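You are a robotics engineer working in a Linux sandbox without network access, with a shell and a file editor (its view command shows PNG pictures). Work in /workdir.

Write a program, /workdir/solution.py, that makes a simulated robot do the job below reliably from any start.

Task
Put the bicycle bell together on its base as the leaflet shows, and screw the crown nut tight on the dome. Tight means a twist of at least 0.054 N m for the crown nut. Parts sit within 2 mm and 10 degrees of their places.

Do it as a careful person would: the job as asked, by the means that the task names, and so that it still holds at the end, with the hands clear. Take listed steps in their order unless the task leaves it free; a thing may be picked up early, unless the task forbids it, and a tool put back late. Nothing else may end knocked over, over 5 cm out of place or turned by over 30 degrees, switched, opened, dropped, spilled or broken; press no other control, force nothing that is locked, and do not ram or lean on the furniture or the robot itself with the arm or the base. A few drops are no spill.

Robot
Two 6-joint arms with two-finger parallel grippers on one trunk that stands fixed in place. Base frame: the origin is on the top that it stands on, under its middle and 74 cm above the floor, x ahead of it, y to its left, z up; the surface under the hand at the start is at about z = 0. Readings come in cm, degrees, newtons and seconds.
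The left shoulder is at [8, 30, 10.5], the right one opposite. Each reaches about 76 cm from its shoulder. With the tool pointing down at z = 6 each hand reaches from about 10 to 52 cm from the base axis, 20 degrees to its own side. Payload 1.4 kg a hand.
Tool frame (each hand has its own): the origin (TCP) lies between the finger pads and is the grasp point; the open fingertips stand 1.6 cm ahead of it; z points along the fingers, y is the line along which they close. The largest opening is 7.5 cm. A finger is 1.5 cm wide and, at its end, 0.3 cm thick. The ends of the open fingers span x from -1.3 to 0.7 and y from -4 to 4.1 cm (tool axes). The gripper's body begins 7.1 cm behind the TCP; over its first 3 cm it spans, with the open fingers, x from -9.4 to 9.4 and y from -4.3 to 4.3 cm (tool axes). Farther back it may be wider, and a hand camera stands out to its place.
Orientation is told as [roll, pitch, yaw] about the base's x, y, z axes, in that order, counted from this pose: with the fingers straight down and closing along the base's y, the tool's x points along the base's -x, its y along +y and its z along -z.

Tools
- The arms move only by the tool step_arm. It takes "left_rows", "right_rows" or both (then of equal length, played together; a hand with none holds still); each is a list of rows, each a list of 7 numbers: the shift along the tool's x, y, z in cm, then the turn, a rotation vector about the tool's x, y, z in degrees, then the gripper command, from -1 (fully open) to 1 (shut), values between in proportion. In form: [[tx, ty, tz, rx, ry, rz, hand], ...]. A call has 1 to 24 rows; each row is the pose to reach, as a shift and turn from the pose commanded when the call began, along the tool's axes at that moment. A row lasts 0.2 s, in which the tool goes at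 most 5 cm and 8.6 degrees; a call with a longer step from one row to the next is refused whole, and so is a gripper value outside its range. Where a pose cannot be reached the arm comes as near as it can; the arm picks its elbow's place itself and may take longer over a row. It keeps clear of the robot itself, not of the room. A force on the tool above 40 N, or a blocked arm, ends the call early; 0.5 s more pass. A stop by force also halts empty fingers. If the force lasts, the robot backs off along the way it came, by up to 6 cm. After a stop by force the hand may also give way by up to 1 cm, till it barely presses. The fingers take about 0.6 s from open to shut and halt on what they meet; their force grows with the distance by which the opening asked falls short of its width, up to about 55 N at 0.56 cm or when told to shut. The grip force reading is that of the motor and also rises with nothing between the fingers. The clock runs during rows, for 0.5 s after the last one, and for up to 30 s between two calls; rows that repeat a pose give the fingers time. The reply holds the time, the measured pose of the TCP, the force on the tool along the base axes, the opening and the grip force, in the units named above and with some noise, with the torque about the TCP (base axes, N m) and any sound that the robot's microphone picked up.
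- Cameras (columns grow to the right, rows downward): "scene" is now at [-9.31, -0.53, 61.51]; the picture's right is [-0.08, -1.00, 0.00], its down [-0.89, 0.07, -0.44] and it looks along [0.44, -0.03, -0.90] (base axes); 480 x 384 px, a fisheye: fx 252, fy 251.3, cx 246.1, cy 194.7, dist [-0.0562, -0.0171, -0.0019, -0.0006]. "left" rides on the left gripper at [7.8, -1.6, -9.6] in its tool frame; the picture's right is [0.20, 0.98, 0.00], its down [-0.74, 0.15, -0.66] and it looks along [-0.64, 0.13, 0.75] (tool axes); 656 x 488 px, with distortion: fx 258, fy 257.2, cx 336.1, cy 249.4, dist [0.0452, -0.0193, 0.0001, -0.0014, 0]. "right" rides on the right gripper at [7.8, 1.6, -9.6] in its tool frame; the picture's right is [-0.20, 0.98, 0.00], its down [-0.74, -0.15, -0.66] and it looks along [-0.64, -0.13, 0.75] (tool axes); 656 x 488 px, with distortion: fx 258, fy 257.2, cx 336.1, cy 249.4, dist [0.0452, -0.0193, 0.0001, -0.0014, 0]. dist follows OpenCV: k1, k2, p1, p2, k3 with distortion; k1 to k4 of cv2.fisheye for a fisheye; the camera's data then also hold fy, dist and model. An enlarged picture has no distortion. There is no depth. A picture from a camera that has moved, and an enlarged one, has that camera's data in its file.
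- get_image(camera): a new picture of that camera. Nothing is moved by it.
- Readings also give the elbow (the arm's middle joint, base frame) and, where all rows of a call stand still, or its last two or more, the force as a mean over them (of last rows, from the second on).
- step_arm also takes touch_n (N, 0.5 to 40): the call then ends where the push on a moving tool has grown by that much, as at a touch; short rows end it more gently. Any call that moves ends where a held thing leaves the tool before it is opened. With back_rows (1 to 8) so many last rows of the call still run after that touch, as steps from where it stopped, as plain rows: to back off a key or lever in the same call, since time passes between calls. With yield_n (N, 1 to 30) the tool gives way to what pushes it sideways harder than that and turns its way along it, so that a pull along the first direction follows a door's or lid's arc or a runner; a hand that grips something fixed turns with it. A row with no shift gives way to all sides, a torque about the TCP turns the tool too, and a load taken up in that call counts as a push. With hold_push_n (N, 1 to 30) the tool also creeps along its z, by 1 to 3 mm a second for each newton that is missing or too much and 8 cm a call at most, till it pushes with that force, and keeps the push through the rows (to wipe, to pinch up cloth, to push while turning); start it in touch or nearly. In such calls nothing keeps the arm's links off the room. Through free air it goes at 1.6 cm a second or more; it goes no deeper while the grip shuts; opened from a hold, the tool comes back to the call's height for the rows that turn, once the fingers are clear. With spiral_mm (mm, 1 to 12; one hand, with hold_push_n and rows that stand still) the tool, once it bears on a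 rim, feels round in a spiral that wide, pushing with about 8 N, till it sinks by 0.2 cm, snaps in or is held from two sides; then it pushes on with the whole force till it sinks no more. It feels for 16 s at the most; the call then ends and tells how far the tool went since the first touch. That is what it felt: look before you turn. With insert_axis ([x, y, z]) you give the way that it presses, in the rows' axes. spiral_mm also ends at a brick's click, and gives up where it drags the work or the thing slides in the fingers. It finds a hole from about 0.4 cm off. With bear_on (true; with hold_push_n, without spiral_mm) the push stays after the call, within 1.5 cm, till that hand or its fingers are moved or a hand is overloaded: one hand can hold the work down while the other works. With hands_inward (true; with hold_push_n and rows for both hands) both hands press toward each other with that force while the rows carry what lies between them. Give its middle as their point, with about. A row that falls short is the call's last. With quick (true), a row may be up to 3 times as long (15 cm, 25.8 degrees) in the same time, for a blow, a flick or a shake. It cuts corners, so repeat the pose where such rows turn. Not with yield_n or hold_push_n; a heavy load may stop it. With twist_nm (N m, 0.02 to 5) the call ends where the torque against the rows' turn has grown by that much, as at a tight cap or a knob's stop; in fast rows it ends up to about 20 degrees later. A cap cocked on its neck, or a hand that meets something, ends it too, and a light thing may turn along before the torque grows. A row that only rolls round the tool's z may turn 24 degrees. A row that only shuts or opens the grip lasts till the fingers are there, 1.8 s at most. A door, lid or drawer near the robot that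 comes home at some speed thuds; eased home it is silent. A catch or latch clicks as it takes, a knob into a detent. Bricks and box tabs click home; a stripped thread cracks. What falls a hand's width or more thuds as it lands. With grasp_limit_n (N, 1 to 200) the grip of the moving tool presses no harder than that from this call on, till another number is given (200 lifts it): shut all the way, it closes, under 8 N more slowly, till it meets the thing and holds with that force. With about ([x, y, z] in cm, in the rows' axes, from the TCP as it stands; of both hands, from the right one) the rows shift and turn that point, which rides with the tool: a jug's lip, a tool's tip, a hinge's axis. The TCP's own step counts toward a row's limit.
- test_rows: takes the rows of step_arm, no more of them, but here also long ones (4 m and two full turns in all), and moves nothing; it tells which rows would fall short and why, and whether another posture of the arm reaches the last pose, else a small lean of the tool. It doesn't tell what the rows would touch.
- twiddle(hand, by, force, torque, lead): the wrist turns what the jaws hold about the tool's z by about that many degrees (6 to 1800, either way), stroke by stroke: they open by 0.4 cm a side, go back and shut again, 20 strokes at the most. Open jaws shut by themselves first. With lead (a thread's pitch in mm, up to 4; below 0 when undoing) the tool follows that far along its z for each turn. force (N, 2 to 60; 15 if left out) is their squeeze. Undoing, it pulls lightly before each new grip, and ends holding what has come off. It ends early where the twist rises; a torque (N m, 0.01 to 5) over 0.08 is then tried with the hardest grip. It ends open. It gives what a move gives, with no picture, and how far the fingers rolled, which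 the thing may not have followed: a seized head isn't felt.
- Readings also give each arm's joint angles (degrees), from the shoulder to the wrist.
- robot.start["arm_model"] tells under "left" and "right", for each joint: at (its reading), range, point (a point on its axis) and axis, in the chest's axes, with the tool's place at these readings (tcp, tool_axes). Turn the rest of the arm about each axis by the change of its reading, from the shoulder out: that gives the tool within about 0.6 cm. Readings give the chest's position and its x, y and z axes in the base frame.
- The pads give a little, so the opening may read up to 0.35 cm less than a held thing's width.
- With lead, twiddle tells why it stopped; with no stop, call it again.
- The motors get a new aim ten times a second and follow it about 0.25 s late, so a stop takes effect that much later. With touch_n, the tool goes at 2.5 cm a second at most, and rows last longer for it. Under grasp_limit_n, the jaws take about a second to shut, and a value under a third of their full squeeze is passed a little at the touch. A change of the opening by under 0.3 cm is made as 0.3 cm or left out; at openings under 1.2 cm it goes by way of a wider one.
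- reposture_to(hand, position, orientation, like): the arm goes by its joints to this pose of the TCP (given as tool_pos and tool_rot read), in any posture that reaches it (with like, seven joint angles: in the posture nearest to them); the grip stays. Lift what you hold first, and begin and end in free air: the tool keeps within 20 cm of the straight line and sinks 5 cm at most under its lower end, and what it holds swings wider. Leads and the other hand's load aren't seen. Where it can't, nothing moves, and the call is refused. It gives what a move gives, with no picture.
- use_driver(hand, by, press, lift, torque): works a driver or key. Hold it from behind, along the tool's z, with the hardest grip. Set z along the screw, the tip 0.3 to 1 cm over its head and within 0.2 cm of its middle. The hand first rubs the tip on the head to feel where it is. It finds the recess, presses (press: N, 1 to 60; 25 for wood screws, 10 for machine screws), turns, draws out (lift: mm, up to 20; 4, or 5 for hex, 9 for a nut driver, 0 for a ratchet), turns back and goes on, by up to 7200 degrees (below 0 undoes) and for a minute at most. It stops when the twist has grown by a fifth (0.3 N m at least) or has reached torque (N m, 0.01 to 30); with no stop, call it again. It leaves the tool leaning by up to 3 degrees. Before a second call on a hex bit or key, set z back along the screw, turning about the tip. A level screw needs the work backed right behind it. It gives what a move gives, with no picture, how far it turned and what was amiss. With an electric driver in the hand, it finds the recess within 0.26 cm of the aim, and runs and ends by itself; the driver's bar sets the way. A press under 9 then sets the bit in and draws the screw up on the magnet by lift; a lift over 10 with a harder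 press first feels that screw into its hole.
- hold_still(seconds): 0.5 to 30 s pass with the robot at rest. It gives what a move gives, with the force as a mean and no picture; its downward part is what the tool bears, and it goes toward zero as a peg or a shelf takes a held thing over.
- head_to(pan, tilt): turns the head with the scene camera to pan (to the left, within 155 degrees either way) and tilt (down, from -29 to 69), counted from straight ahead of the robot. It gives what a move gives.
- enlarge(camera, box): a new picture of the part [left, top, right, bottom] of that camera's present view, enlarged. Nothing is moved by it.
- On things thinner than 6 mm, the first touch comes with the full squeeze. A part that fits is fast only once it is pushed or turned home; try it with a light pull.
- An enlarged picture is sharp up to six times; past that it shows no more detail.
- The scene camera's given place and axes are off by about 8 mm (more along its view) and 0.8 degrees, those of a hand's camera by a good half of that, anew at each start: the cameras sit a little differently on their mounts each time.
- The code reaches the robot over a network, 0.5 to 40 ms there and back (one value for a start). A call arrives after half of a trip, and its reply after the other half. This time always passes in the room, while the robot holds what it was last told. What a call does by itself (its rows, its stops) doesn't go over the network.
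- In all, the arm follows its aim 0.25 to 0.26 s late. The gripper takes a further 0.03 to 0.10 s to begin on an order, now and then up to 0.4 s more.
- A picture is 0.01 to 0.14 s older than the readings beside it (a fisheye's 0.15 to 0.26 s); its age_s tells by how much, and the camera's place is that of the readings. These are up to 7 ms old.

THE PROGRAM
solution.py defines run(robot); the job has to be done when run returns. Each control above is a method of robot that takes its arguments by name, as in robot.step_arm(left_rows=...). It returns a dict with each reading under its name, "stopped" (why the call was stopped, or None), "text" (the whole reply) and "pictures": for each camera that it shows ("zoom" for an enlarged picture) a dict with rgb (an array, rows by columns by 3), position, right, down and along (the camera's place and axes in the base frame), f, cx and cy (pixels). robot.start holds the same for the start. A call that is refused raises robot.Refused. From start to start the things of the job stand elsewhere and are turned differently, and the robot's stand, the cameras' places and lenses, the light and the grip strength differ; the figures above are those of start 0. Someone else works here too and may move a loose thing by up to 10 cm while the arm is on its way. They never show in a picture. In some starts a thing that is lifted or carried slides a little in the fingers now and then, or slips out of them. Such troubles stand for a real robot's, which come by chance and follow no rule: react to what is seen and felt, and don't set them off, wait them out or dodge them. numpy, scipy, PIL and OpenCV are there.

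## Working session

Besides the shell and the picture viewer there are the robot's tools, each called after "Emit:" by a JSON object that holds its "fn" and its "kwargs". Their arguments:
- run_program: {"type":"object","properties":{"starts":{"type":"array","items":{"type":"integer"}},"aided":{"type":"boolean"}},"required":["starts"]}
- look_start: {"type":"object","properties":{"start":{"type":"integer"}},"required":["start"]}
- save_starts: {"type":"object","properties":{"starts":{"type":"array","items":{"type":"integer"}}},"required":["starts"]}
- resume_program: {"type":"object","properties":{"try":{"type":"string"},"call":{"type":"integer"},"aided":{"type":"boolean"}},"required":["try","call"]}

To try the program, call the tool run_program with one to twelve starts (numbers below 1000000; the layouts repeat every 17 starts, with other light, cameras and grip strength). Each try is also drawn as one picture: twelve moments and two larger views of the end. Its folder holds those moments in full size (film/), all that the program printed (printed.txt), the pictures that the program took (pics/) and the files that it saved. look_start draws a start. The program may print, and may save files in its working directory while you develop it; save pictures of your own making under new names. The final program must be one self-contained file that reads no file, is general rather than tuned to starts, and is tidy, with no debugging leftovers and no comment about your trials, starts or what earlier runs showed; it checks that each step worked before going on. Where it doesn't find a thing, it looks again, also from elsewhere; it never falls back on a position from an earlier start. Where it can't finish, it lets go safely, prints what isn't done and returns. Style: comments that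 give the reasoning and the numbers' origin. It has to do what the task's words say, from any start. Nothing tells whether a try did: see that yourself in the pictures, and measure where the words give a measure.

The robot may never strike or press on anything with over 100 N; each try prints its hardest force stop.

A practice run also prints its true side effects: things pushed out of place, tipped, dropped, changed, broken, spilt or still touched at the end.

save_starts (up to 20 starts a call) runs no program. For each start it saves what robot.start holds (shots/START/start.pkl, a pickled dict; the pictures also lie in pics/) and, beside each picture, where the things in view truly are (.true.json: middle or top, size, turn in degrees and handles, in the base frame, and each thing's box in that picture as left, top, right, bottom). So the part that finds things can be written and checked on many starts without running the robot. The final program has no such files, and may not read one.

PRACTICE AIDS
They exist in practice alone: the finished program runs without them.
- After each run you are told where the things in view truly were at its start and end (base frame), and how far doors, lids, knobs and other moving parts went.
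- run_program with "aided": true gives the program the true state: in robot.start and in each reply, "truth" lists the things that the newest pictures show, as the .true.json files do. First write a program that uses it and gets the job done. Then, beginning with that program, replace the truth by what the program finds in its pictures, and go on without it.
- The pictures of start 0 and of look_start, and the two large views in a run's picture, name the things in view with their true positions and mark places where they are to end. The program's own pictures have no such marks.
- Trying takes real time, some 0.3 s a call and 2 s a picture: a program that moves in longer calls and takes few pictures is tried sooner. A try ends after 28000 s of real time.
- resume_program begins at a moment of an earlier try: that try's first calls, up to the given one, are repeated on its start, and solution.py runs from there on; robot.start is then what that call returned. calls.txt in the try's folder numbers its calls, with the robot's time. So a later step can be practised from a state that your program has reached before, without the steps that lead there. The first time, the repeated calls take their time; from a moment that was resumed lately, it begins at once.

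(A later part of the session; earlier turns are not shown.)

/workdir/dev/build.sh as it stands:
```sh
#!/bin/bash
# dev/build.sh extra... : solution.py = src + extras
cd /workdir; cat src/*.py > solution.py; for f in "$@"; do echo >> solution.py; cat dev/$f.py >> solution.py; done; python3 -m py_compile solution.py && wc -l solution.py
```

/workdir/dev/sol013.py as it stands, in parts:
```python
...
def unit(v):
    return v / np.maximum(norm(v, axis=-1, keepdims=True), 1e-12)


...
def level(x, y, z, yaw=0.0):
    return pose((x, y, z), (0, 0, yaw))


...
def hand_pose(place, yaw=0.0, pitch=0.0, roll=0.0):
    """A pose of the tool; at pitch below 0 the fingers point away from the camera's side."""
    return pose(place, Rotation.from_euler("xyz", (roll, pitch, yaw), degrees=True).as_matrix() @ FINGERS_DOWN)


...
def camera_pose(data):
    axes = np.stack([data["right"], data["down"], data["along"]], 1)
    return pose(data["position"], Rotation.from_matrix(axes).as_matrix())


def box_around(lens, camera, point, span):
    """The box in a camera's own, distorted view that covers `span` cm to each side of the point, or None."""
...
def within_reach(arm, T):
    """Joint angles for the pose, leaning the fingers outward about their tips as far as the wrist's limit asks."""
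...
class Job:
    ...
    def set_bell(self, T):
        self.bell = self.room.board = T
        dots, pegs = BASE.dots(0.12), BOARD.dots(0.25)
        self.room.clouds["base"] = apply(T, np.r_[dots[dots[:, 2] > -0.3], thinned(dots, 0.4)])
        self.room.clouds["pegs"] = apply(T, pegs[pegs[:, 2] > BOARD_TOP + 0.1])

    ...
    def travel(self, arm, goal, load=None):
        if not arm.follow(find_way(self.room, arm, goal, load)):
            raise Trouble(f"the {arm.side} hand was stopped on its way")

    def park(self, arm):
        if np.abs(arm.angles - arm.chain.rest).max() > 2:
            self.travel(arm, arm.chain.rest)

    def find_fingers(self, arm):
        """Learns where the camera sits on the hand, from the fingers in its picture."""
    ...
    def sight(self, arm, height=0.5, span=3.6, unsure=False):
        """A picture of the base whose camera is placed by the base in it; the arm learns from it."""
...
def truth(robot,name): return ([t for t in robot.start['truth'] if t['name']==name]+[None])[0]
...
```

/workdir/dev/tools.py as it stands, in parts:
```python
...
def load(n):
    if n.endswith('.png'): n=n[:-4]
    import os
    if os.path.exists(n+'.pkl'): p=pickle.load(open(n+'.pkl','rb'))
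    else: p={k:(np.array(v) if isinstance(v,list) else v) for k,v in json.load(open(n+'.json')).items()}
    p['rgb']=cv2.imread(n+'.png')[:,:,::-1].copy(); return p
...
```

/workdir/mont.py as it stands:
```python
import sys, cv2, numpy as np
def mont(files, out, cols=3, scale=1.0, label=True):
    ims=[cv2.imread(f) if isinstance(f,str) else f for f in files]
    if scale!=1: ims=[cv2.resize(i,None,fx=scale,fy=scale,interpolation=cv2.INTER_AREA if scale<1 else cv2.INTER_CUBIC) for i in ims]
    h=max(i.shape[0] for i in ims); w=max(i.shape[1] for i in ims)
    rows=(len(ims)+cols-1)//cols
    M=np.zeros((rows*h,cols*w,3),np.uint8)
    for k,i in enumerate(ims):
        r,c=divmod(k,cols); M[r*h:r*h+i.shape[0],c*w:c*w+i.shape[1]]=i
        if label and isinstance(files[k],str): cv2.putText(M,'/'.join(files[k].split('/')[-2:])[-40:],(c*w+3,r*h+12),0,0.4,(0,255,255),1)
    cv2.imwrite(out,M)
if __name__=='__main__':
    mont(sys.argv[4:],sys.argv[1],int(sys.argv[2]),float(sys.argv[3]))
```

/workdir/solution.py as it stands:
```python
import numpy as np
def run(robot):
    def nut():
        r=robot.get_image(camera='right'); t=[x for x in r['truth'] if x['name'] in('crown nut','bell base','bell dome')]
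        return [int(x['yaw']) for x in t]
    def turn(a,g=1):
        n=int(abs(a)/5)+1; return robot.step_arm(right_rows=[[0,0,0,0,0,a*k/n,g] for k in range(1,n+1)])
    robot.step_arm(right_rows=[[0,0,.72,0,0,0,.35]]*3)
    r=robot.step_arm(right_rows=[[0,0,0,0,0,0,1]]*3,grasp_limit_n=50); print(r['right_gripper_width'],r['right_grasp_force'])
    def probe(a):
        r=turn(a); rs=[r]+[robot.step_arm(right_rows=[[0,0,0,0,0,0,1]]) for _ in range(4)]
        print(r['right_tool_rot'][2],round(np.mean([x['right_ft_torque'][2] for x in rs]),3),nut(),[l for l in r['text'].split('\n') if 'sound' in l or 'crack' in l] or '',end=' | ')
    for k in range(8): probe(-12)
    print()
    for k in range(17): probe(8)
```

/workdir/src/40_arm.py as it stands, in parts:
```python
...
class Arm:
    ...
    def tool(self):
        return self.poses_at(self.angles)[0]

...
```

```bash
cd /workdir && for d in runs/007* runs/010* runs/011* runs/013*; do echo $d $(stat -c %y $d/calls.txt | cut -c12-19) $(ls -tr $d/pics | head -1 | xargs -I{} stat -c %y $d/pics/{} | cut -c12-19) $(ls -t $d/pics | head -1 | xargs -I{} stat -c %y $d/pics/{} | cut -c12-19) $(wc -l < $d/calls.txt) $(tail -1 $d/calls.txt); done; stat -c '%y %n' runs/013_start12/n011.pkl runs/013_start12/n322.pkl dev/x4.py; tail -12 runs/011_start2/calls.txt; tail -5 runs/011_start2/log.txt; cat runs/011_start2/printed.txt | tail -5; sed -n '/PLAN first/,/FINAL first/p' runs/013_start12/log.txt | grep base | cut -c1-100; du -sh runs; df -h . | tail -1
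```

```text
runs/007_start0 00:00:00 00:00:00 00:00:00 75 75 120.7 s step_arm
runs/007_start1 00:00:00 00:00:00 00:00:00 74 74 109.0 s step_arm
runs/007_start11 00:00:00 00:00:00 00:00:00 76 76 123.0 s step_arm
runs/007_start3 00:00:00 00:00:00 00:00:00 73 73 106.0 s step_arm
runs/007_start4 00:00:00 00:00:00 00:00:00 75 75 120.2 s step_arm
runs/007_start9 00:00:00 00:00:00 00:00:00 74 74 113.4 s step_arm
runs/010_start0 00:00:00 00:00:00 00:00:00 256 256 339.6 s step_arm
runs/010_start4 00:00:00 00:00:00 00:00:00 256 256 338.1 s step_arm
runs/010_start9 00:00:00 00:00:00 00:00:00 256 256 343.6 s step_arm
runs/011_start12 00:00:00 00:00:00 00:00:00 179 179 189.3 s step_arm
runs/011_start2 00:00:00 00:00:00 00:00:00 43 43 54.9 s step_arm
runs/013_start12 00:00:00 00:00:00 00:00:00 684 684 921.6 s enlarge
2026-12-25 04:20:38.943342650 +0000 runs/013_start12/n011.pkl
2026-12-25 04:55:17.292783241 +0000 runs/013_start12/n322.pkl
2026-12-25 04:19:14.965212734 +0000 dev/x4.py
32 43.4 s step_arm
33 44.3 s step_arm
34 45.2 s step_arm
35 45.2 s enlarge
36 46.2 s step_arm
37 47.1 s step_arm
38 48.0 s step_arm
39 48.9 s step_arm
40 49.8 s step_arm
41 51.5 s step_arm
42 52.9 s step_arm
43 54.9 s step_arm
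PLAN thumb lever left 2.52 [  0. -10.   0.] [  0. -10.   0.] [-2.58  0.    0.13]
#11 part thumb lever sup 0.82 n 239 [-0.41  0.21  0.13  0.21  0.15  0.12]
#12 part thumb lever sup 0.77 n 234 [-0.11 -0.09  0.01 -0.06 -0.04 -0.12]
#13 part thumb lever sup 0.80 n 205 [ 0.09  0.06  0.03 -0.03  0.05  0.06]
grasped 1.34 1.4 [ 0.03 -0.01  0.01 -0.05  0.09  0.18]
    J.travel(arm,within_reach(arm,shifted(seat,top*UP)@inv(held)),(part,held)); J.stand_by(J.other(arm))
    ~~~~~~~~^^^^^^^^^^^^^^^^^^^^^^^^^^^^^^^^^^^^^^^^^^^^^^^^^^^^^^^^^^^^^^^^^^
  File "solution.py", line 1013, in travel
    raise Trouble(f"the {arm.side} hand was stopped on its way")
<run_path>.Trouble: the left hand was stopped on its way
#158 base left sup 0.80 n 292 [-0.61  0.67 -0.17 -0.25  0.18 -0.46]
#159 base right sup 0.87 n 163 [-0.13 -0.04  0.04  0.02  0.22  0.11]
#161 base left sup 0.85 n 183 [ 0.    0.   -0.   -0.06  0.01 -0.04]
#162 base right sup 0.87 n 162 [ 0.01 -0.02  0.01 -0.01  0.01 -0.  ]
#164 base left sup 0.80 n 152 [-0.29  0.45 -0.12 -0.02  0.07 -0.2 ]
#165 base right sup 0.87 n 163 [ 0.03 -0.05  0.01 -0.02 -0.   -0.04]
#167 base left sup 0.83 n 155 [-0.   -0.   -0.   -0.05  0.02 -0.04]
#168 base right sup 0.87 n 161 [ 0.03 -0.02  0.   -0.01 -0.01 -0.05]
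#170 base left sup 0.84 n 162 [-0.16  0.1  -0.04 -0.06 -0.   -0.26]
#171 base right sup 0.87 n 160 [ 0.03 -0.03 -0.   -0.02 -0.01 -0.06]
#173 base left sup 0.82 n 161 [-0.15  0.24 -0.05  0.   -0.02 -0.21]
#174 base right sup 0.88 n 161 [ 0.04 -0.04 -0.01 -0.04  0.   -0.06]
#176 base left sup 0.81 n 162 [-0.05  0.15 -0.03 -0.04 -0.   -0.01]
#177 base right sup 0.88 n 162 [ 0.04 -0.03 -0.02 -0.04  0.02 -0.09]
#179 base left sup 0.83 n 161 [-0.04  0.12  0.02 -0.09 -0.03 -0.06]
#180 base right sup 0.89 n 161 [ 0.04 -0.04 -0.02 -0.05  0.03 -0.1 ]
#182 base left sup 0.85 n 165 [-0.07  0.   -0.01 -0.    0.07 -0.04]
#183 base right sup 0.87 n 179 [ 0.03 -0.04 -0.01 -0.03  0.01 -0.07]
#185 base left sup 0.86 n 167 [-0.03  0.03 -0.05  0.05  0.05 -0.02]
#186 base right sup 0.87 n 180 [ 0.03 -0.03 -0.01 -0.01  0.02 -0.08]
#188 base left sup 0.83 n 185 [-0.06  0.16 -0.03  0.02  0.   -0.22]
#189 base right sup 0.87 n 190 [ 0.02 -0.03  0.    0.01  0.05 -0.08]
652M	runs
/dev/vda        252G  2.1G   80G   3% /
```

```bash
cd /workdir && cat dev/x2.py; ls runs/007_start3/pics | head -40 | tr '\n' ' '; ls runs/006_start4/pics | wc -l
```

```text
def run(robot):
    R=Arm(robot,'right'); rng=np.random.default_rng(0); res={}
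    def err(goal): return R.reading[:3,3]-goal[:3,3]
    for trial in range(8):
      for mode in 'ABCD':
        goal=hp((30+rng.uniform(-3,3),-22+rng.uniform(-3,3),9),rng.uniform(-30,60),-5)
        R.follow(R.chain.inverse([shifted(goal,(0,0,1.5)),goal]),pace=2); E=[err(goal)]; bias=np.zeros(3)
        for k in range(4):
            bias-=E[-1]*(1 if mode=='A' else .6); aim=shifted(goal,bias)
            if mode in 'AD': R.play([aim]*2)
            if mode=='B': R.play([shifted(aim,(0,0,.6))]*2+[aim]*2)
            if mode=='C':
                q=R.chain.inverse(aim)[0]; d=np.array([.5,.4,.6,.8,.8,.8]); R.play(list(R.chain.forward(np.array([q+d*a for a in (1,-.7,.45,-.25,0,0)]))[0]))
            E.append(err(goal))
        p=R.reading[:3,3].copy(); D=[]
        for dz in (.25,.25,.25):
            R.play([shifted(R.aim,(0,0,-dz))]*2); D.append(R.reading[:3,3]-p)
        res.setdefault(mode,[]).append(np.r_[E,D])
    pickle.dump(res,open('res.pkl','wb'))
    for m,v in res.items():
        v=np.array(v); log(m,'xy rms',np.sqrt((v[:,:,:2]**2).sum(2).mean(0))*10,'z rms',np.sqrt((v[:,:5,2]**2).mean(0))*10,'dz',v[:,5:,2].mean(0)*10,v[:,5:,2].std(0)*10,'dxy',v[:,5:,:2].mean(0).ravel()*10)
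000_left.json 000_left.png 000_right.json 000_right.png 000_scene.json 000_scene.png 002_zoom.json 002_zoom.png 004_zoom.json 004_zoom.png 007_zoom.json 007_zoom.png 010_zoom.json 010_zoom.png 013_zoom.json 013_zoom.png 015_zoom.json 015_zoom.png 017_zoom.json 017_zoom.png 020_zoom.json 020_zoom.png 022_zoom.json 022_zoom.png 026_zoom.json 026_zoom.png 028_zoom.json 028_zoom.png 031_zoom.json 031_zoom.png 033_zoom.json 033_zoom.png 036_zoom.json 036_zoom.png 038_zoom.json 038_zoom.png 041_zoom.json 041_zoom.png 043_zoom.json 043_zoom.png 98
```

```bash
cd /workdir && stat -c '%y %n' runs/011_start*/n011.pkl runs/011_start2/n013.pkl runs/011_start12/n070.pkl runs/010_start*/{res.pkl,log.txt} runs/007_start*/log.txt runs/007_start*/*.pkl 2>/dev/null | cut -c12-19,36- | head -30; for n in 011 040 070 100 130 160 190 220 250 280 307 310 313 316 319 322; do stat -c '%y %n' runs/013_start12/n$n.pkl 2>/dev/null| cut -c12-19,36-; done; awk '{print $NF}' runs/013_start12/calls.txt | sort | uniq -c; nproc; ps aux | head -20 | cut -c1-150
```

```text
03:57:54 runs/011_start12/n011.pkl
03:57:55 runs/011_start2/n011.pkl
03:58:03 runs/011_start2/n013.pkl
04:02:14 runs/011_start12/n070.pkl
03:49:17 runs/010_start0/res.pkl
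03:49:10 runs/010_start4/res.pkl
03:49:13 runs/010_start9/res.pkl
03:49:17 runs/010_start0/log.txt
03:49:10 runs/010_start4/log.txt
03:49:13 runs/010_start9/log.txt
03:24:26 runs/007_start0/left0.pkl
03:24:28 runs/007_start0/left1.pkl
03:24:57 runs/007_start0/left10.pkl
03:25:01 runs/007_start0/left11.pkl
03:25:04 runs/007_start0/left12.pkl
03:25:08 runs/007_start0/left13.pkl
03:24:33 runs/007_start0/left2.pkl
03:24:37 runs/007_start0/left3.pkl
03:24:40 runs/007_start0/left4.pkl
03:24:43 runs/007_start0/left5.pkl
03:24:46 runs/007_start0/left6.pkl
03:24:49 runs/007_start0/left7.pkl
03:24:52 runs/007_start0/left8.pkl
03:24:54 runs/007_start0/left9.pkl
03:25:11 runs/007_start0/log.pkl
03:24:19 runs/007_start0/own_left_-0.3.pkl
03:24:19 runs/007_start0/own_left_-0.3_tool.pkl
03:24:16 runs/007_start0/own_left_-1.pkl
03:24:16 runs/007_start0/own_left_-1_tool.pkl
03:24:21 runs/007_start0/own_left_0.5.pkl
04:20:38 runs/013_start12/n011.pkl
04:23:05 runs/013_start12/n040.pkl
04:25:01 runs/013_start12/n070.pkl
04:27:06 runs/013_start12/n100.pkl
04:29:18 runs/013_start12/n130.pkl
04:30:54 runs/013_start12/n160.pkl
04:32:31 runs/013_start12/n190.pkl
04:34:51 runs/013_start12/n220.pkl
04:37:38 runs/013_start12/n250.pkl
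04:41:24 runs/013_start12/n280.pkl
04:44:03 runs/013_start12/n307.pkl
04:45:44 runs/013_start12/n310.pkl
04:48:39 runs/013_start12/n313.pkl
04:52:31 runs/013_start12/n316.pkl
04:55:09 runs/013_start12/n319.pkl
04:55:17 runs/013_start12/n322.pkl
    227 enlarge
    453 step_arm
      4 twiddle
2
USER       PID %CPU %MEM    VSZ   RSS TTY      STAT START   TIME COMMAND
root         1  0.2  0.3  64996 13032 ?        S<Ll 02:56   0:32 /process_api --firecracker-init --addr 0.0.0.0:2024 --max-ws-buffer-size 32768 --bloc
root         2  0.0  0.0      0     0 ?        S    02:56   0:00 [kthreadd]
root         3  0.0  0.0      0     0 ?        S    02:56   0:00 [pool_workqueue_release]
root         4  0.0  0.0      0     0 ?        I<   02:56   0:00 [kworker/R-rcu_gp]
root         5  0.0  0.0      0     0 ?        I<   02:56   0:00 [kworker/R-sync_wq]
root         6  0.0  0.0      0     0 ?        I<   02:56   0:00 [kworker/R-kvfree_rcu_reclaim]
root         7  0.0  0.0      0     0 ?        I<   02:56   0:00 [kworker/R-slub_flushwq]
root         8  0.0  0.0      0     0 ?        I<   02:56   0:00 [kworker/R-netns]
root        10  0.0  0.0      0     0 ?        I<   02:56   0:00 [kworker/0:0H-kblockd]
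root        13  0.0  0.0      0     0 ?        I<   02:56   0:00 [kworker/R-mm_percpu_wq]
root        14  0.0  0.0      0     0 ?        S    02:56   0:00 [ksoftirqd/0]
root        15  0.0  0.0      0     0 ?        I    02:56   0:00 [rcu_preempt]
root        16  0.0  0.0      0     0 ?        S    02:56   0:00 [rcu_exp_par_gp_kthread_worker/0]
root        17  0.0  0.0      0     0 ?        S    02:56   0:00 [rcu_exp_gp_kthread_worker]
root        18  0.0  0.0      0     0 ?        S    02:56   0:00 [migration/0]
root        19  0.0  0.0      0     0 ?        I<   02:56   0:00 [kworker/R-vmap_drain]
root        20  0.0  0.0      0     0 ?        I<   02:56   0:00 [kworker/R-vmap_drain_helpers]
root        21  0.0  0.0      0     0 ?        S    02:56   0:00 [cpuhp/0]
root        22  0.0  0.0      0     0 ?        S    02:56   0:00 [cpuhp/1]
```

```bash
cd /workdir && cat > dev/x6.py <<'EOF'
def run(robot):
    J=Job(robot); b=truth(robot,'bell base')['centre']; W=level(b[0],b[1],7.2); J.set_bell(W); out=[]; TR={t['name']:t for t in robot.start['truth']}
    def keep(kind,data,camera,reply=None):
        n=len(out); cv2.imwrite(f's{n:02d}.png',data['rgb'][:,:,::-1]); out.append((kind,{k:v for k,v in data.items() if k!='rgb'},camera))
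        for t in (reply or {}).get('truth',[]): TR.setdefault(t['name'],t)
    robot.head_to(pan=0,tilt=55); r=robot.get_image(camera='scene'); lens=r['pictures']['scene']; cam=camera_pose(lens); keep('lens',lens,cam,r)
    for kind,pt,span in [('wide',(38,0,0),30),('base',(b[0],b[1],3),15)]+[('tile',(x,b[1]+y,0),10) for x in(10,26,44) for y in(-21,0,21)]:
        r=robot.enlarge(camera='scene',box=box_around(lens,cam,pt,span)); d=r['pictures']['zoom']; keep(kind,d,camera_pose(d),r)
    for a in J.arms: J.find_fingers(a)
    for a in J.arms:
        side=np.sign(a.chain.points[0,1]); a.opening=7.5
        for x,y,yaw in ((-4,12,-45),(6,8,-80)):
            J.travel(a,within_reach(a,hand_pose((b[0]+x,b[1]+side*y,16),side*yaw,-5)))
            try: J.sight(a,-1,7,True)
            except Trouble as t: print(t)
            cam=a.tool@a.mount; ahead=unit(-a.tool[:3,0]*(1,1,0)); right=np.cross(ahead,UP)
            for u,v in ((5,-10),(5,10),(20,0)):
                box=box_around(a.lens,cam,cam[:3,3]*(1,1,0)+u*ahead+v*right,10)
                if box is None: continue
                r=robot.enlarge(camera=a.side,box=box); d=r['pictures']['zoom']
                keep(a.side,d,cam@inv(a.reading@inv(a.reading)@np.eye(4))@np.eye(4),r); out[-1]+=(a.reading,a.tool,a.mount,camera_pose(a.lens))
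        J.park(a)
    pickle.dump((out,TR),open('survey.pkl','wb'))
EOF
grep -n "def look" -A9 src/40_arm.py; python3 - <<'EOF'
import json,glob
for f in sorted(glob.glob('/workdir/runs/013_start12/pics/*_zoom.json'))[2:4]: print(json.load(open(f)))
EOF
```

```text
125:    def look(self, point, span):
126-        """An enlarged picture around the point, or None if that is out of view."""
127-        camera = self.tool @ self.mount
128-        box = box_around(self.lens, camera, point, span)
129-        if box is None:
130-            return None
131-        return Picture(self.robot.enlarge(camera=self.side, box=box)["pictures"]["zoom"], camera)
132-
133-    def play(self, aims, opening=None, **options):
134-        """Sends the motors through the aims, one a row. Tells whether all rows were played."""
{'position': [20.28, 16.43, 23.35], 'right': [0.5561, 0.8281, -0.0706], 'down': [0.4432, -0.2237, 0.868], 'along': [0.703, -0.5141, -0.4914], 'f': 944.6, 'cx': 579.9, 'cy': 431.3, 'age_s': 0.098}
{'position': [14.15, 0.21, 22.84], 'right': [-0.1633, 0.9856, -0.0421], 'down': [0.5255, 0.123, 0.8419], 'along': [0.835, 0.1154, -0.538], 'f': 879.5, 'cx': 508.5, 'cy': 397.8, 'age_s': 0.095}
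```

```bash
cd /workdir && sed -i 's/keep(a.side,d,cam@inv.*$/keep(a.side,d,cam,r)/' dev/x6.py && dev/build.sh x3 x6
```

```text
1258 solution.py
```

Emit:
{"fn": "run_program", "kwargs": {"starts": [102,103,105,106,108,109,110,112,113,115,116,118], "aided": true}}

```text
start 102: the program ran to its end; ended at 21 s after 38 calls; force stops 0; side effects: none; picture: runs/019_start102/film.png
truly, at the start (base frame, cm): thumb lever middle [38.7, 11.5, 2.2], turned -90.0 degrees; rotor arm middle [22.1, -1.4, 1.0], turned -146.0 degrees; bell dome middle [34.1, -20.1, 1.7], turned -92.0 degrees; crown nut middle [42.3, -5.4, 1.4], turned 138.0 degrees; bell leaflet middle [57.9, 7.7, 13.3], turned -85.0 degrees; bell base middle [33.0, -2.0, 5.7], turned -90.0 degrees; bell board middle [33.0, -2.0, 1.0], turned -90.0 degrees
truly, at the end (base frame, cm): thumb lever middle [38.7, 11.5, 2.2], turned -90.0 degrees; rotor arm middle [22.1, -1.4, 1.0], turned -146.0 degrees; bell dome middle [34.1, -20.1, 1.7], turned -92.0 degrees; crown nut middle [42.3, -5.4, 1.4], turned 138.0 degrees; bell leaflet middle [57.9, 7.7, 13.3], turned -85.0 degrees; bell base middle [33.0, -2.0, 5.7], turned -90.0 degrees; bell board middle [33.0, -2.0, 1.0], turned -90.0 degrees

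start 103: the program ran to its end; ended at 23 s after 39 calls; force stops 0; side effects: none; picture: runs/019_start103/film.png
truly, at the start (base frame, cm): lever spring middle [35.7, -12.1, 1.2], turned 63.0 degrees; rotor arm middle [14.1, -6.1, 1.0], turned 70.0 degrees; bell dome middle [33.1, -24.3, 1.8], turned -106.0 degrees; bell leaflet middle [54.3, -9.0, 13.3], turned -81.0 degrees; bell base middle [28.0, -7.0, 5.7], turned -90.0 degrees; bell board middle [28.0, -7.0, 1.0], turned -90.0 degrees; inner tube box middle [39.0, 70.0, -4.8], turned -97.0 degrees
truly, at the end (base frame, cm): thumb lever middle [33.7, 6.5, 2.2], turned -90.0 degrees; lever spring middle [35.7, -12.1, 1.2], turned 63.0 degrees; keeper link middle [27.0, 1.5, 1.9], turned 0.0 degrees; rotor arm middle [14.1, -6.1, 1.0], turned 70.0 degrees; bell dome middle [33.1, -24.3, 1.8], turned -106.0 degrees; bell leaflet middle [54.3, -9.0, 13.3], turned -81.0 degrees; bell base middle [28.0, -7.0, 5.7], turned -90.0 degrees; bell board middle [28.0, -7.0, 1.0], turned -90.0 degrees; inner tube box middle [39.0, 70.0, -4.8], turned -97.0 degrees

start 105: the program ran to its end; ended at 22 s after 39 calls; force stops 0; side effects: none; picture: runs/019_start105/film.png
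truly, at the start (base frame, cm): thumb lever middle [33.7, 11.5, 2.2], turned -90.0 degrees; rotor arm middle [15.6, -2.8, 1.0], turned 74.0 degrees; bell dome middle [28.8, -22.9, 1.1], turned -7.0 degrees; crown nut middle [35.3, 19.1, 0.5], turned -52.0 degrees; bell leaflet middle [52.4, 10.3, 13.3], turned -93.0 degrees; bell base middle [28.0, -2.0, 5.7], turned -90.0 degrees; bell board middle [28.0, -2.0, 1.0], turned -90.0 degrees
truly, at the end (base frame, cm): thumb lever middle [33.7, 11.5, 2.2], turned -90.0 degrees; lever spring middle [36.7, 1.6, 1.2], turned -68.0 degrees; rotor arm middle [15.6, -2.8, 1.0], turned 74.0 degrees; bell dome middle [28.8, -22.9, 1.1], turned -7.0 degrees; crown nut middle [35.3, 19.1, 0.5], turned -52.0 degrees; bell leaflet middle [52.4, 10.3, 13.3], turned -93.0 degrees; bell base middle [28.0, -2.0, 5.7], turned -90.0 degrees; bell board middle [28.0, -2.0, 1.0], turned -90.0 degrees

start 106: the program ran to its end; ended at 22 s after 38 calls; force stops 0; side effects: none; picture: runs/019_start106/film.png
truly, at the start (base frame, cm): thumb lever middle [38.7, 11.5, 2.2], turned -90.0 degrees; lever spring middle [41.7, 17.0, 0.3], turned -139.0 degrees; rotor arm middle [17.6, -3.7, 1.0], turned 156.0 degrees; bell dome middle [41.3, -0.4, 2.0], turned 96.0 degrees; crown nut middle [40.9, -14.5, 1.4], turned 45.0 degrees; bell leaflet middle [59.0, -8.7, 13.3], turned -92.0 degrees; bell base middle [33.0, -2.0, 5.6], turned -90.0 degrees; bell board middle [33.0, -2.0, 1.0], turned -90.0 degrees
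truly, at the end (base frame, cm): thumb lever middle [38.7, 11.5, 2.2], turned -90.0 degrees; lever spring middle [41.7, 17.0, 0.3], turned -139.0 degrees; rotor arm middle [17.6, -3.7, 1.0], turned 156.0 degrees; bell dome middle [41.3, -0.4, 2.0], turned 96.0 degrees; crown nut middle [40.9, -14.5, 1.4], turned 45.0 degrees; bell leaflet middle [59.0, -8.7, 13.3], turned -92.0 degrees; bell base middle [33.0, -2.0, 5.6], turned -90.0 degrees; bell board middle [33.0, -2.0, 1.0], turned -90.0 degrees

start 108: the program ran to its end; ended at 22 s after 38 calls; force stops 0; side effects: none; picture: runs/019_start108/film.png
truly, at the start (base frame, cm): lever spring middle [40.6, -11.7, 1.2], turned -45.0 degrees; rotor arm middle [23.4, -1.7, 1.9], turned 142.0 degrees; bell dome middle [41.6, -35.0, 1.1], turned -8.0 degrees; crown nut middle [31.3, -34.3, 0.5], turned 170.0 degrees; bell base middle [33.0, -12.0, 5.7], turned -90.0 degrees; bell board middle [33.0, -12.0, 1.0], turned -90.0 degrees; bell leaflet middle [57.9, -6.8, 13.3], turned -85.0 degrees; inner tube box middle [44.0, 65.0, -4.8], turned -97.0 degrees
truly, at the end (base frame, cm): thumb lever middle [38.7, 1.5, 2.2], turned -90.0 degrees; lever spring middle [40.6, -11.7, 1.2], turned -45.0 degrees; rotor arm middle [23.4, -1.7, 1.9], turned 142.0 degrees; bell dome middle [41.6, -35.0, 1.1], turned -8.0 degrees; crown nut middle [31.3, -34.3, 0.5], turned 170.0 degrees; bell base middle [33.0, -12.0, 5.7], turned -90.0 degrees; bell board middle [33.0, -12.0, 1.0], turned -90.0 degrees; bell leaflet middle [57.9, -6.8, 13.3], turned -85.0 degrees; inner tube box middle [44.0, 65.0, -4.8], turned -97.0 degrees

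start 109: the program ran to its end; ended at 23 s after 38 calls; force stops 0; side effects: none; picture: runs/019_start109/film.png
truly, at the start (base frame, cm): thumb lever middle [38.7, 21.5, 2.2], turned -90.0 degrees; lever spring middle [35.2, 30.9, 0.3], turned 67.0 degrees; double gear middle [32.0, 21.5, 1.8], turned -90.0 degrees; rotor arm middle [18.1, 16.3, 1.0], turned -119.0 degrees; bell dome middle [34.0, -10.2, 1.7], turned -136.0 degrees; crown nut middle [40.5, 12.0, 1.4], turned 30.0 degrees; bell leaflet middle [57.6, 13.5, 13.3], turned -90.0 degrees; bell base middle [33.0, 8.0, 5.7], turned -90.0 degrees; bell board middle [33.0, 8.0, 1.0], turned -90.0 degrees
truly, at the end (base frame, cm): thumb lever middle [38.7, 21.5, 2.2], turned -90.0 degrees; lever spring middle [35.2, 30.9, 0.3], turned 67.0 degrees; double gear middle [32.0, 21.5, 1.8], turned -90.0 degrees; rotor arm middle [18.1, 16.3, 1.0], turned -119.0 degrees; bell dome middle [34.0, -10.2, 1.7], turned -136.0 degrees; crown nut middle [40.5, 12.0, 1.4], turned 30.0 degrees; bell leaflet middle [57.6, 13.5, 13.3], turned -90.0 degrees; bell base middle [33.0, 8.0, 5.7], turned -90.0 degrees; bell board middle [33.0, 8.0, 1.0], turned -90.0 degrees

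start 110: the program ran to its end; ended at 23 s after 38 calls; force stops 0; side effects: none; picture: runs/019_start110/film.png
truly, at the start (base frame, cm): thumb lever middle [28.7, 1.5, 2.2], turned -90.0 degrees; rotor arm middle [16.4, -12.9, 1.9], turned -117.0 degrees; bell dome middle [23.8, -30.5, 1.6], turned 77.0 degrees; bell base middle [23.0, -12.0, 5.7], turned -90.0 degrees; bell board middle [23.0, -12.0, 1.0], turned -90.0 degrees; bell leaflet middle [48.2, -2.2, 13.3], turned -93.0 degrees; inner tube box middle [34.0, 65.0, -4.8], turned -97.0 degrees
truly, at the end (base frame, cm): thumb lever middle [28.7, 1.5, 2.2], turned -90.0 degrees; rotor arm middle [16.4, -12.9, 1.9], turned -117.0 degrees; bell dome middle [23.8, -30.5, 1.6], turned 77.0 degrees; bell base middle [23.0, -12.0, 5.7], turned -90.0 degrees; bell board middle [23.0, -12.0, 1.0], turned -90.0 degrees; bell leaflet middle [48.3, -2.0, 13.3], turned -92.0 degrees; inner tube box middle [34.0, 65.0, -4.8], turned -97.0 degrees

start 112: the program ran to its end; ended at 23 s after 39 calls; force stops 0; side effects: none; picture: runs/019_start112/film.png
truly, at the start (base frame, cm): thumb lever middle [33.7, 6.5, 2.2], turned -90.0 degrees; lever spring middle [38.8, -17.6, 0.9], turned 148.0 degrees; rotor arm middle [14.6, 4.5, 1.0], turned 157.0 degrees; bell dome middle [31.8, -29.8, 1.1], turned -12.0 degrees; bell leaflet middle [51.8, -12.6, 13.3], turned -93.0 degrees; bell base middle [28.0, -7.0, 5.7], turned -90.0 degrees; bell board middle [28.0, -7.0, 1.0], turned -90.0 degrees; inner tube box middle [39.0, 70.0, -4.8], turned -97.0 degrees
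truly, at the end (base frame, cm): thumb lever middle [33.7, 6.5, 2.2], turned -90.0 degrees; lever spring middle [38.8, -17.6, 0.9], turned 148.0 degrees; rotor arm middle [14.6, 4.5, 1.0], turned 157.0 degrees; bell dome middle [31.8, -29.8, 1.1], turned -12.0 degrees; crown nut middle [34.7, -9.2, 1.4], turned 136.0 degrees; bell leaflet middle [51.8, -12.6, 13.3], turned -93.0 degrees; bell base middle [28.0, -7.0, 5.7], turned -90.0 degrees; bell board middle [28.0, -7.0, 1.0], turned -90.0 degrees; inner tube box middle [39.0, 70.0, -4.8], turned -97.0 degrees

start 113: the program ran to its end; ended at 22 s after 36 calls; force stops 0; side effects: none; picture: runs/019_start113/film.png
truly, at the start (base frame, cm): thumb lever middle [38.7, 16.5, 2.2], turned -90.0 degrees; lever spring middle [36.8, -14.9, 0.8], turned 104.0 degrees; double gear middle [32.0, 16.5, 1.8], turned -90.0 degrees; rotor arm middle [19.2, 5.6, 1.0], turned -121.0 degrees; bell dome middle [38.5, -8.5, 2.0], turned -90.0 degrees; crown nut middle [32.2, 24.9, 0.5], turned 154.0 degrees; bell base middle [33.0, 3.0, 5.7], turned -90.0 degrees; bell board middle [33.0, 3.0, 1.0], turned -90.0 degrees; bell leaflet middle [58.4, -0.1, 13.3], turned -79.0 degrees
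truly, at the end (base frame, cm): thumb lever middle [38.7, 16.5, 2.2], turned -90.0 degrees; lever spring middle [36.8, -14.9, 0.8], turned 104.0 degrees; double gear middle [32.0, 16.5, 1.8], turned -90.0 degrees; rotor arm middle [19.2, 5.6, 1.0], turned -121.0 degrees; bell dome middle [38.5, -8.5, 2.0], turned -90.0 degrees; crown nut middle [32.2, 24.9, 0.5], turned 154.0 degrees; bell base middle [33.0, 3.0, 5.7], turned -90.0 degrees; bell board middle [33.0, 3.0, 1.0], turned -90.0 degrees; bell leaflet middle [58.4, -0.1, 13.3], turned -79.0 degrees

start 115: the program ran to its end; ended at 22 s after 39 calls; force stops 0; side effects: none; picture: runs/019_start115/film.png
truly, at the start (base frame, cm): thumb lever middle [38.7, 11.5, 2.2], turned -90.0 degrees; lever spring middle [31.8, 17.2, 0.3], turned 1.0 degrees; bell dome middle [32.9, -13.0, 2.0], turned 65.0 degrees; crown nut middle [44.0, 8.2, 0.7], turned 91.0 degrees; bell leaflet middle [58.1, -8.0, 13.3], turned -88.0 degrees; bell base middle [33.0, -2.0, 5.7], turned -90.0 degrees; bell board middle [33.0, -2.0, 1.0], turned -90.0 degrees
truly, at the end (base frame, cm): thumb lever middle [38.7, 11.5, 2.2], turned -90.0 degrees; lever spring middle [31.8, 17.2, 0.3], turned 1.0 degrees; keeper link middle [32.0, 6.5, 1.9], turned 0.0 degrees; rotor arm middle [20.2, -1.7, 1.0], turned 3.0 degrees; bell dome middle [32.9, -13.0, 2.0], turned 65.0 degrees; crown nut middle [44.0, 8.2, 0.7], turned 91.0 degrees; bell leaflet middle [58.1, -8.0, 13.3], turned -88.0 degrees; bell base middle [33.0, -2.0, 5.7], turned -90.0 degrees; bell board middle [33.0, -2.0, 1.0], turned -90.0 degrees

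start 116: the program ran to its end; ended at 22 s after 38 calls; force stops 0; side effects: none; picture: runs/019_start116/film.png
truly, at the start (base frame, cm): thumb lever middle [38.7, 21.5, 2.2], turned -90.0 degrees; lever spring middle [37.0, -10.4, 0.3], turned 68.0 degrees; double gear middle [32.0, 21.5, 1.8], turned -90.0 degrees; rotor arm middle [18.9, 3.2, 1.0], turned 62.0 degrees; bell dome middle [41.5, 8.6, 2.0], turned -95.0 degrees; bell base middle [33.0, 8.0, 5.6], turned -90.0 degrees; bell board middle [33.0, 8.0, 1.0], turned -90.0 degrees; bell leaflet middle [59.1, 3.9, 13.3], turned -82.0 degrees
truly, at the end (base frame, cm): thumb lever middle [38.7, 21.5, 2.2], turned -90.0 degrees; lever spring middle [37.0, -10.4, 0.3], turned 68.0 degrees; double gear middle [32.0, 21.5, 1.8], turned -90.0 degrees; rotor arm middle [18.9, 3.2, 1.0], turned 62.0 degrees; bell dome middle [41.5, 8.6, 2.0], turned -95.0 degrees; bell base middle [33.0, 8.0, 5.6], turned -90.0 degrees; bell board middle [33.0, 8.0, 1.0], turned -90.0 degrees; bell leaflet middle [59.1, 3.9, 13.3], turned -82.0 degrees

start 118: the program ran to its end; ended at 23 s after 39 calls; force stops 0; side effects: none; picture: runs/019_start118/film.png
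truly, at the start (base frame, cm): thumb lever middle [28.7, 16.5, 2.2], turned -90.0 degrees; rotor arm middle [6.8, -4.6, 1.0], turned -90.0 degrees; bell dome middle [28.0, -20.0, 1.1], turned -133.0 degrees; crown nut middle [32.0, -8.6, 1.4], turned -66.0 degrees; bell leaflet middle [45.0, -3.0, 13.3], turned -91.0 degrees; bell base middle [23.0, 3.0, 5.7], turned -90.0 degrees; bell board middle [23.0, 3.0, 1.0], turned -90.0 degrees
truly, at the end (base frame, cm): thumb lever middle [28.7, 16.5, 2.2], turned -90.0 degrees; rotor arm middle [6.8, -4.6, 1.0], turned -90.0 degrees; bell dome middle [28.0, -20.0, 1.1], turned -133.0 degrees; crown nut middle [32.0, -8.6, 1.4], turned -66.0 degrees; bell leaflet middle [45.0, -3.0, 13.3], turned -91.0 degrees; bell base middle [23.0, 3.0, 5.7], turned -90.0 degrees; bell board middle [23.0, 3.0, 1.0], turned -90.0 degrees
```

```bash
cd /workdir; stat -c '%y %n' runs/019*/s00.png runs/019*/survey.pkl | cut -c12-19,36-
```

```text
06:23:52 runs/019_start102/s00.png
06:23:08 runs/019_start103/s00.png
06:23:08 runs/019_start105/s00.png
06:24:48 runs/019_start106/s00.png
06:24:03 runs/019_start108/s00.png
06:23:07 runs/019_start109/s00.png
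06:24:02 runs/019_start110/s00.png
06:24:52 runs/019_start112/s00.png
06:24:48 runs/019_start113/s00.png
06:23:58 runs/019_start115/s00.png
06:24:41 runs/019_start116/s00.png
06:23:01 runs/019_start118/s00.png
06:25:11 runs/019_start102/survey.pkl
06:24:38 runs/019_start103/survey.pkl
06:24:39 runs/019_start105/survey.pkl
06:25:53 runs/019_start106/survey.pkl
06:25:24 runs/019_start108/survey.pkl
06:24:31 runs/019_start109/survey.pkl
06:25:22 runs/019_start110/survey.pkl
06:25:59 runs/019_start112/survey.pkl
06:25:51 runs/019_start113/survey.pkl
06:25:19 runs/019_start115/survey.pkl
06:25:45 runs/019_start116/survey.pkl
06:24:24 runs/019_start118/survey.pkl
```

```bash
cd /workdir; python3 mont.py pics/m.png 4 0.8 runs/019_start1{02,03,05,06,08,09,10,12,13,15,16,18}/s01.png; d=runs/019_start113; python3 mont.py pics/m2.png 3 1 $d/s{11,10,09,08,07,06,05,04,03}.png
```

```text
(no output)
```

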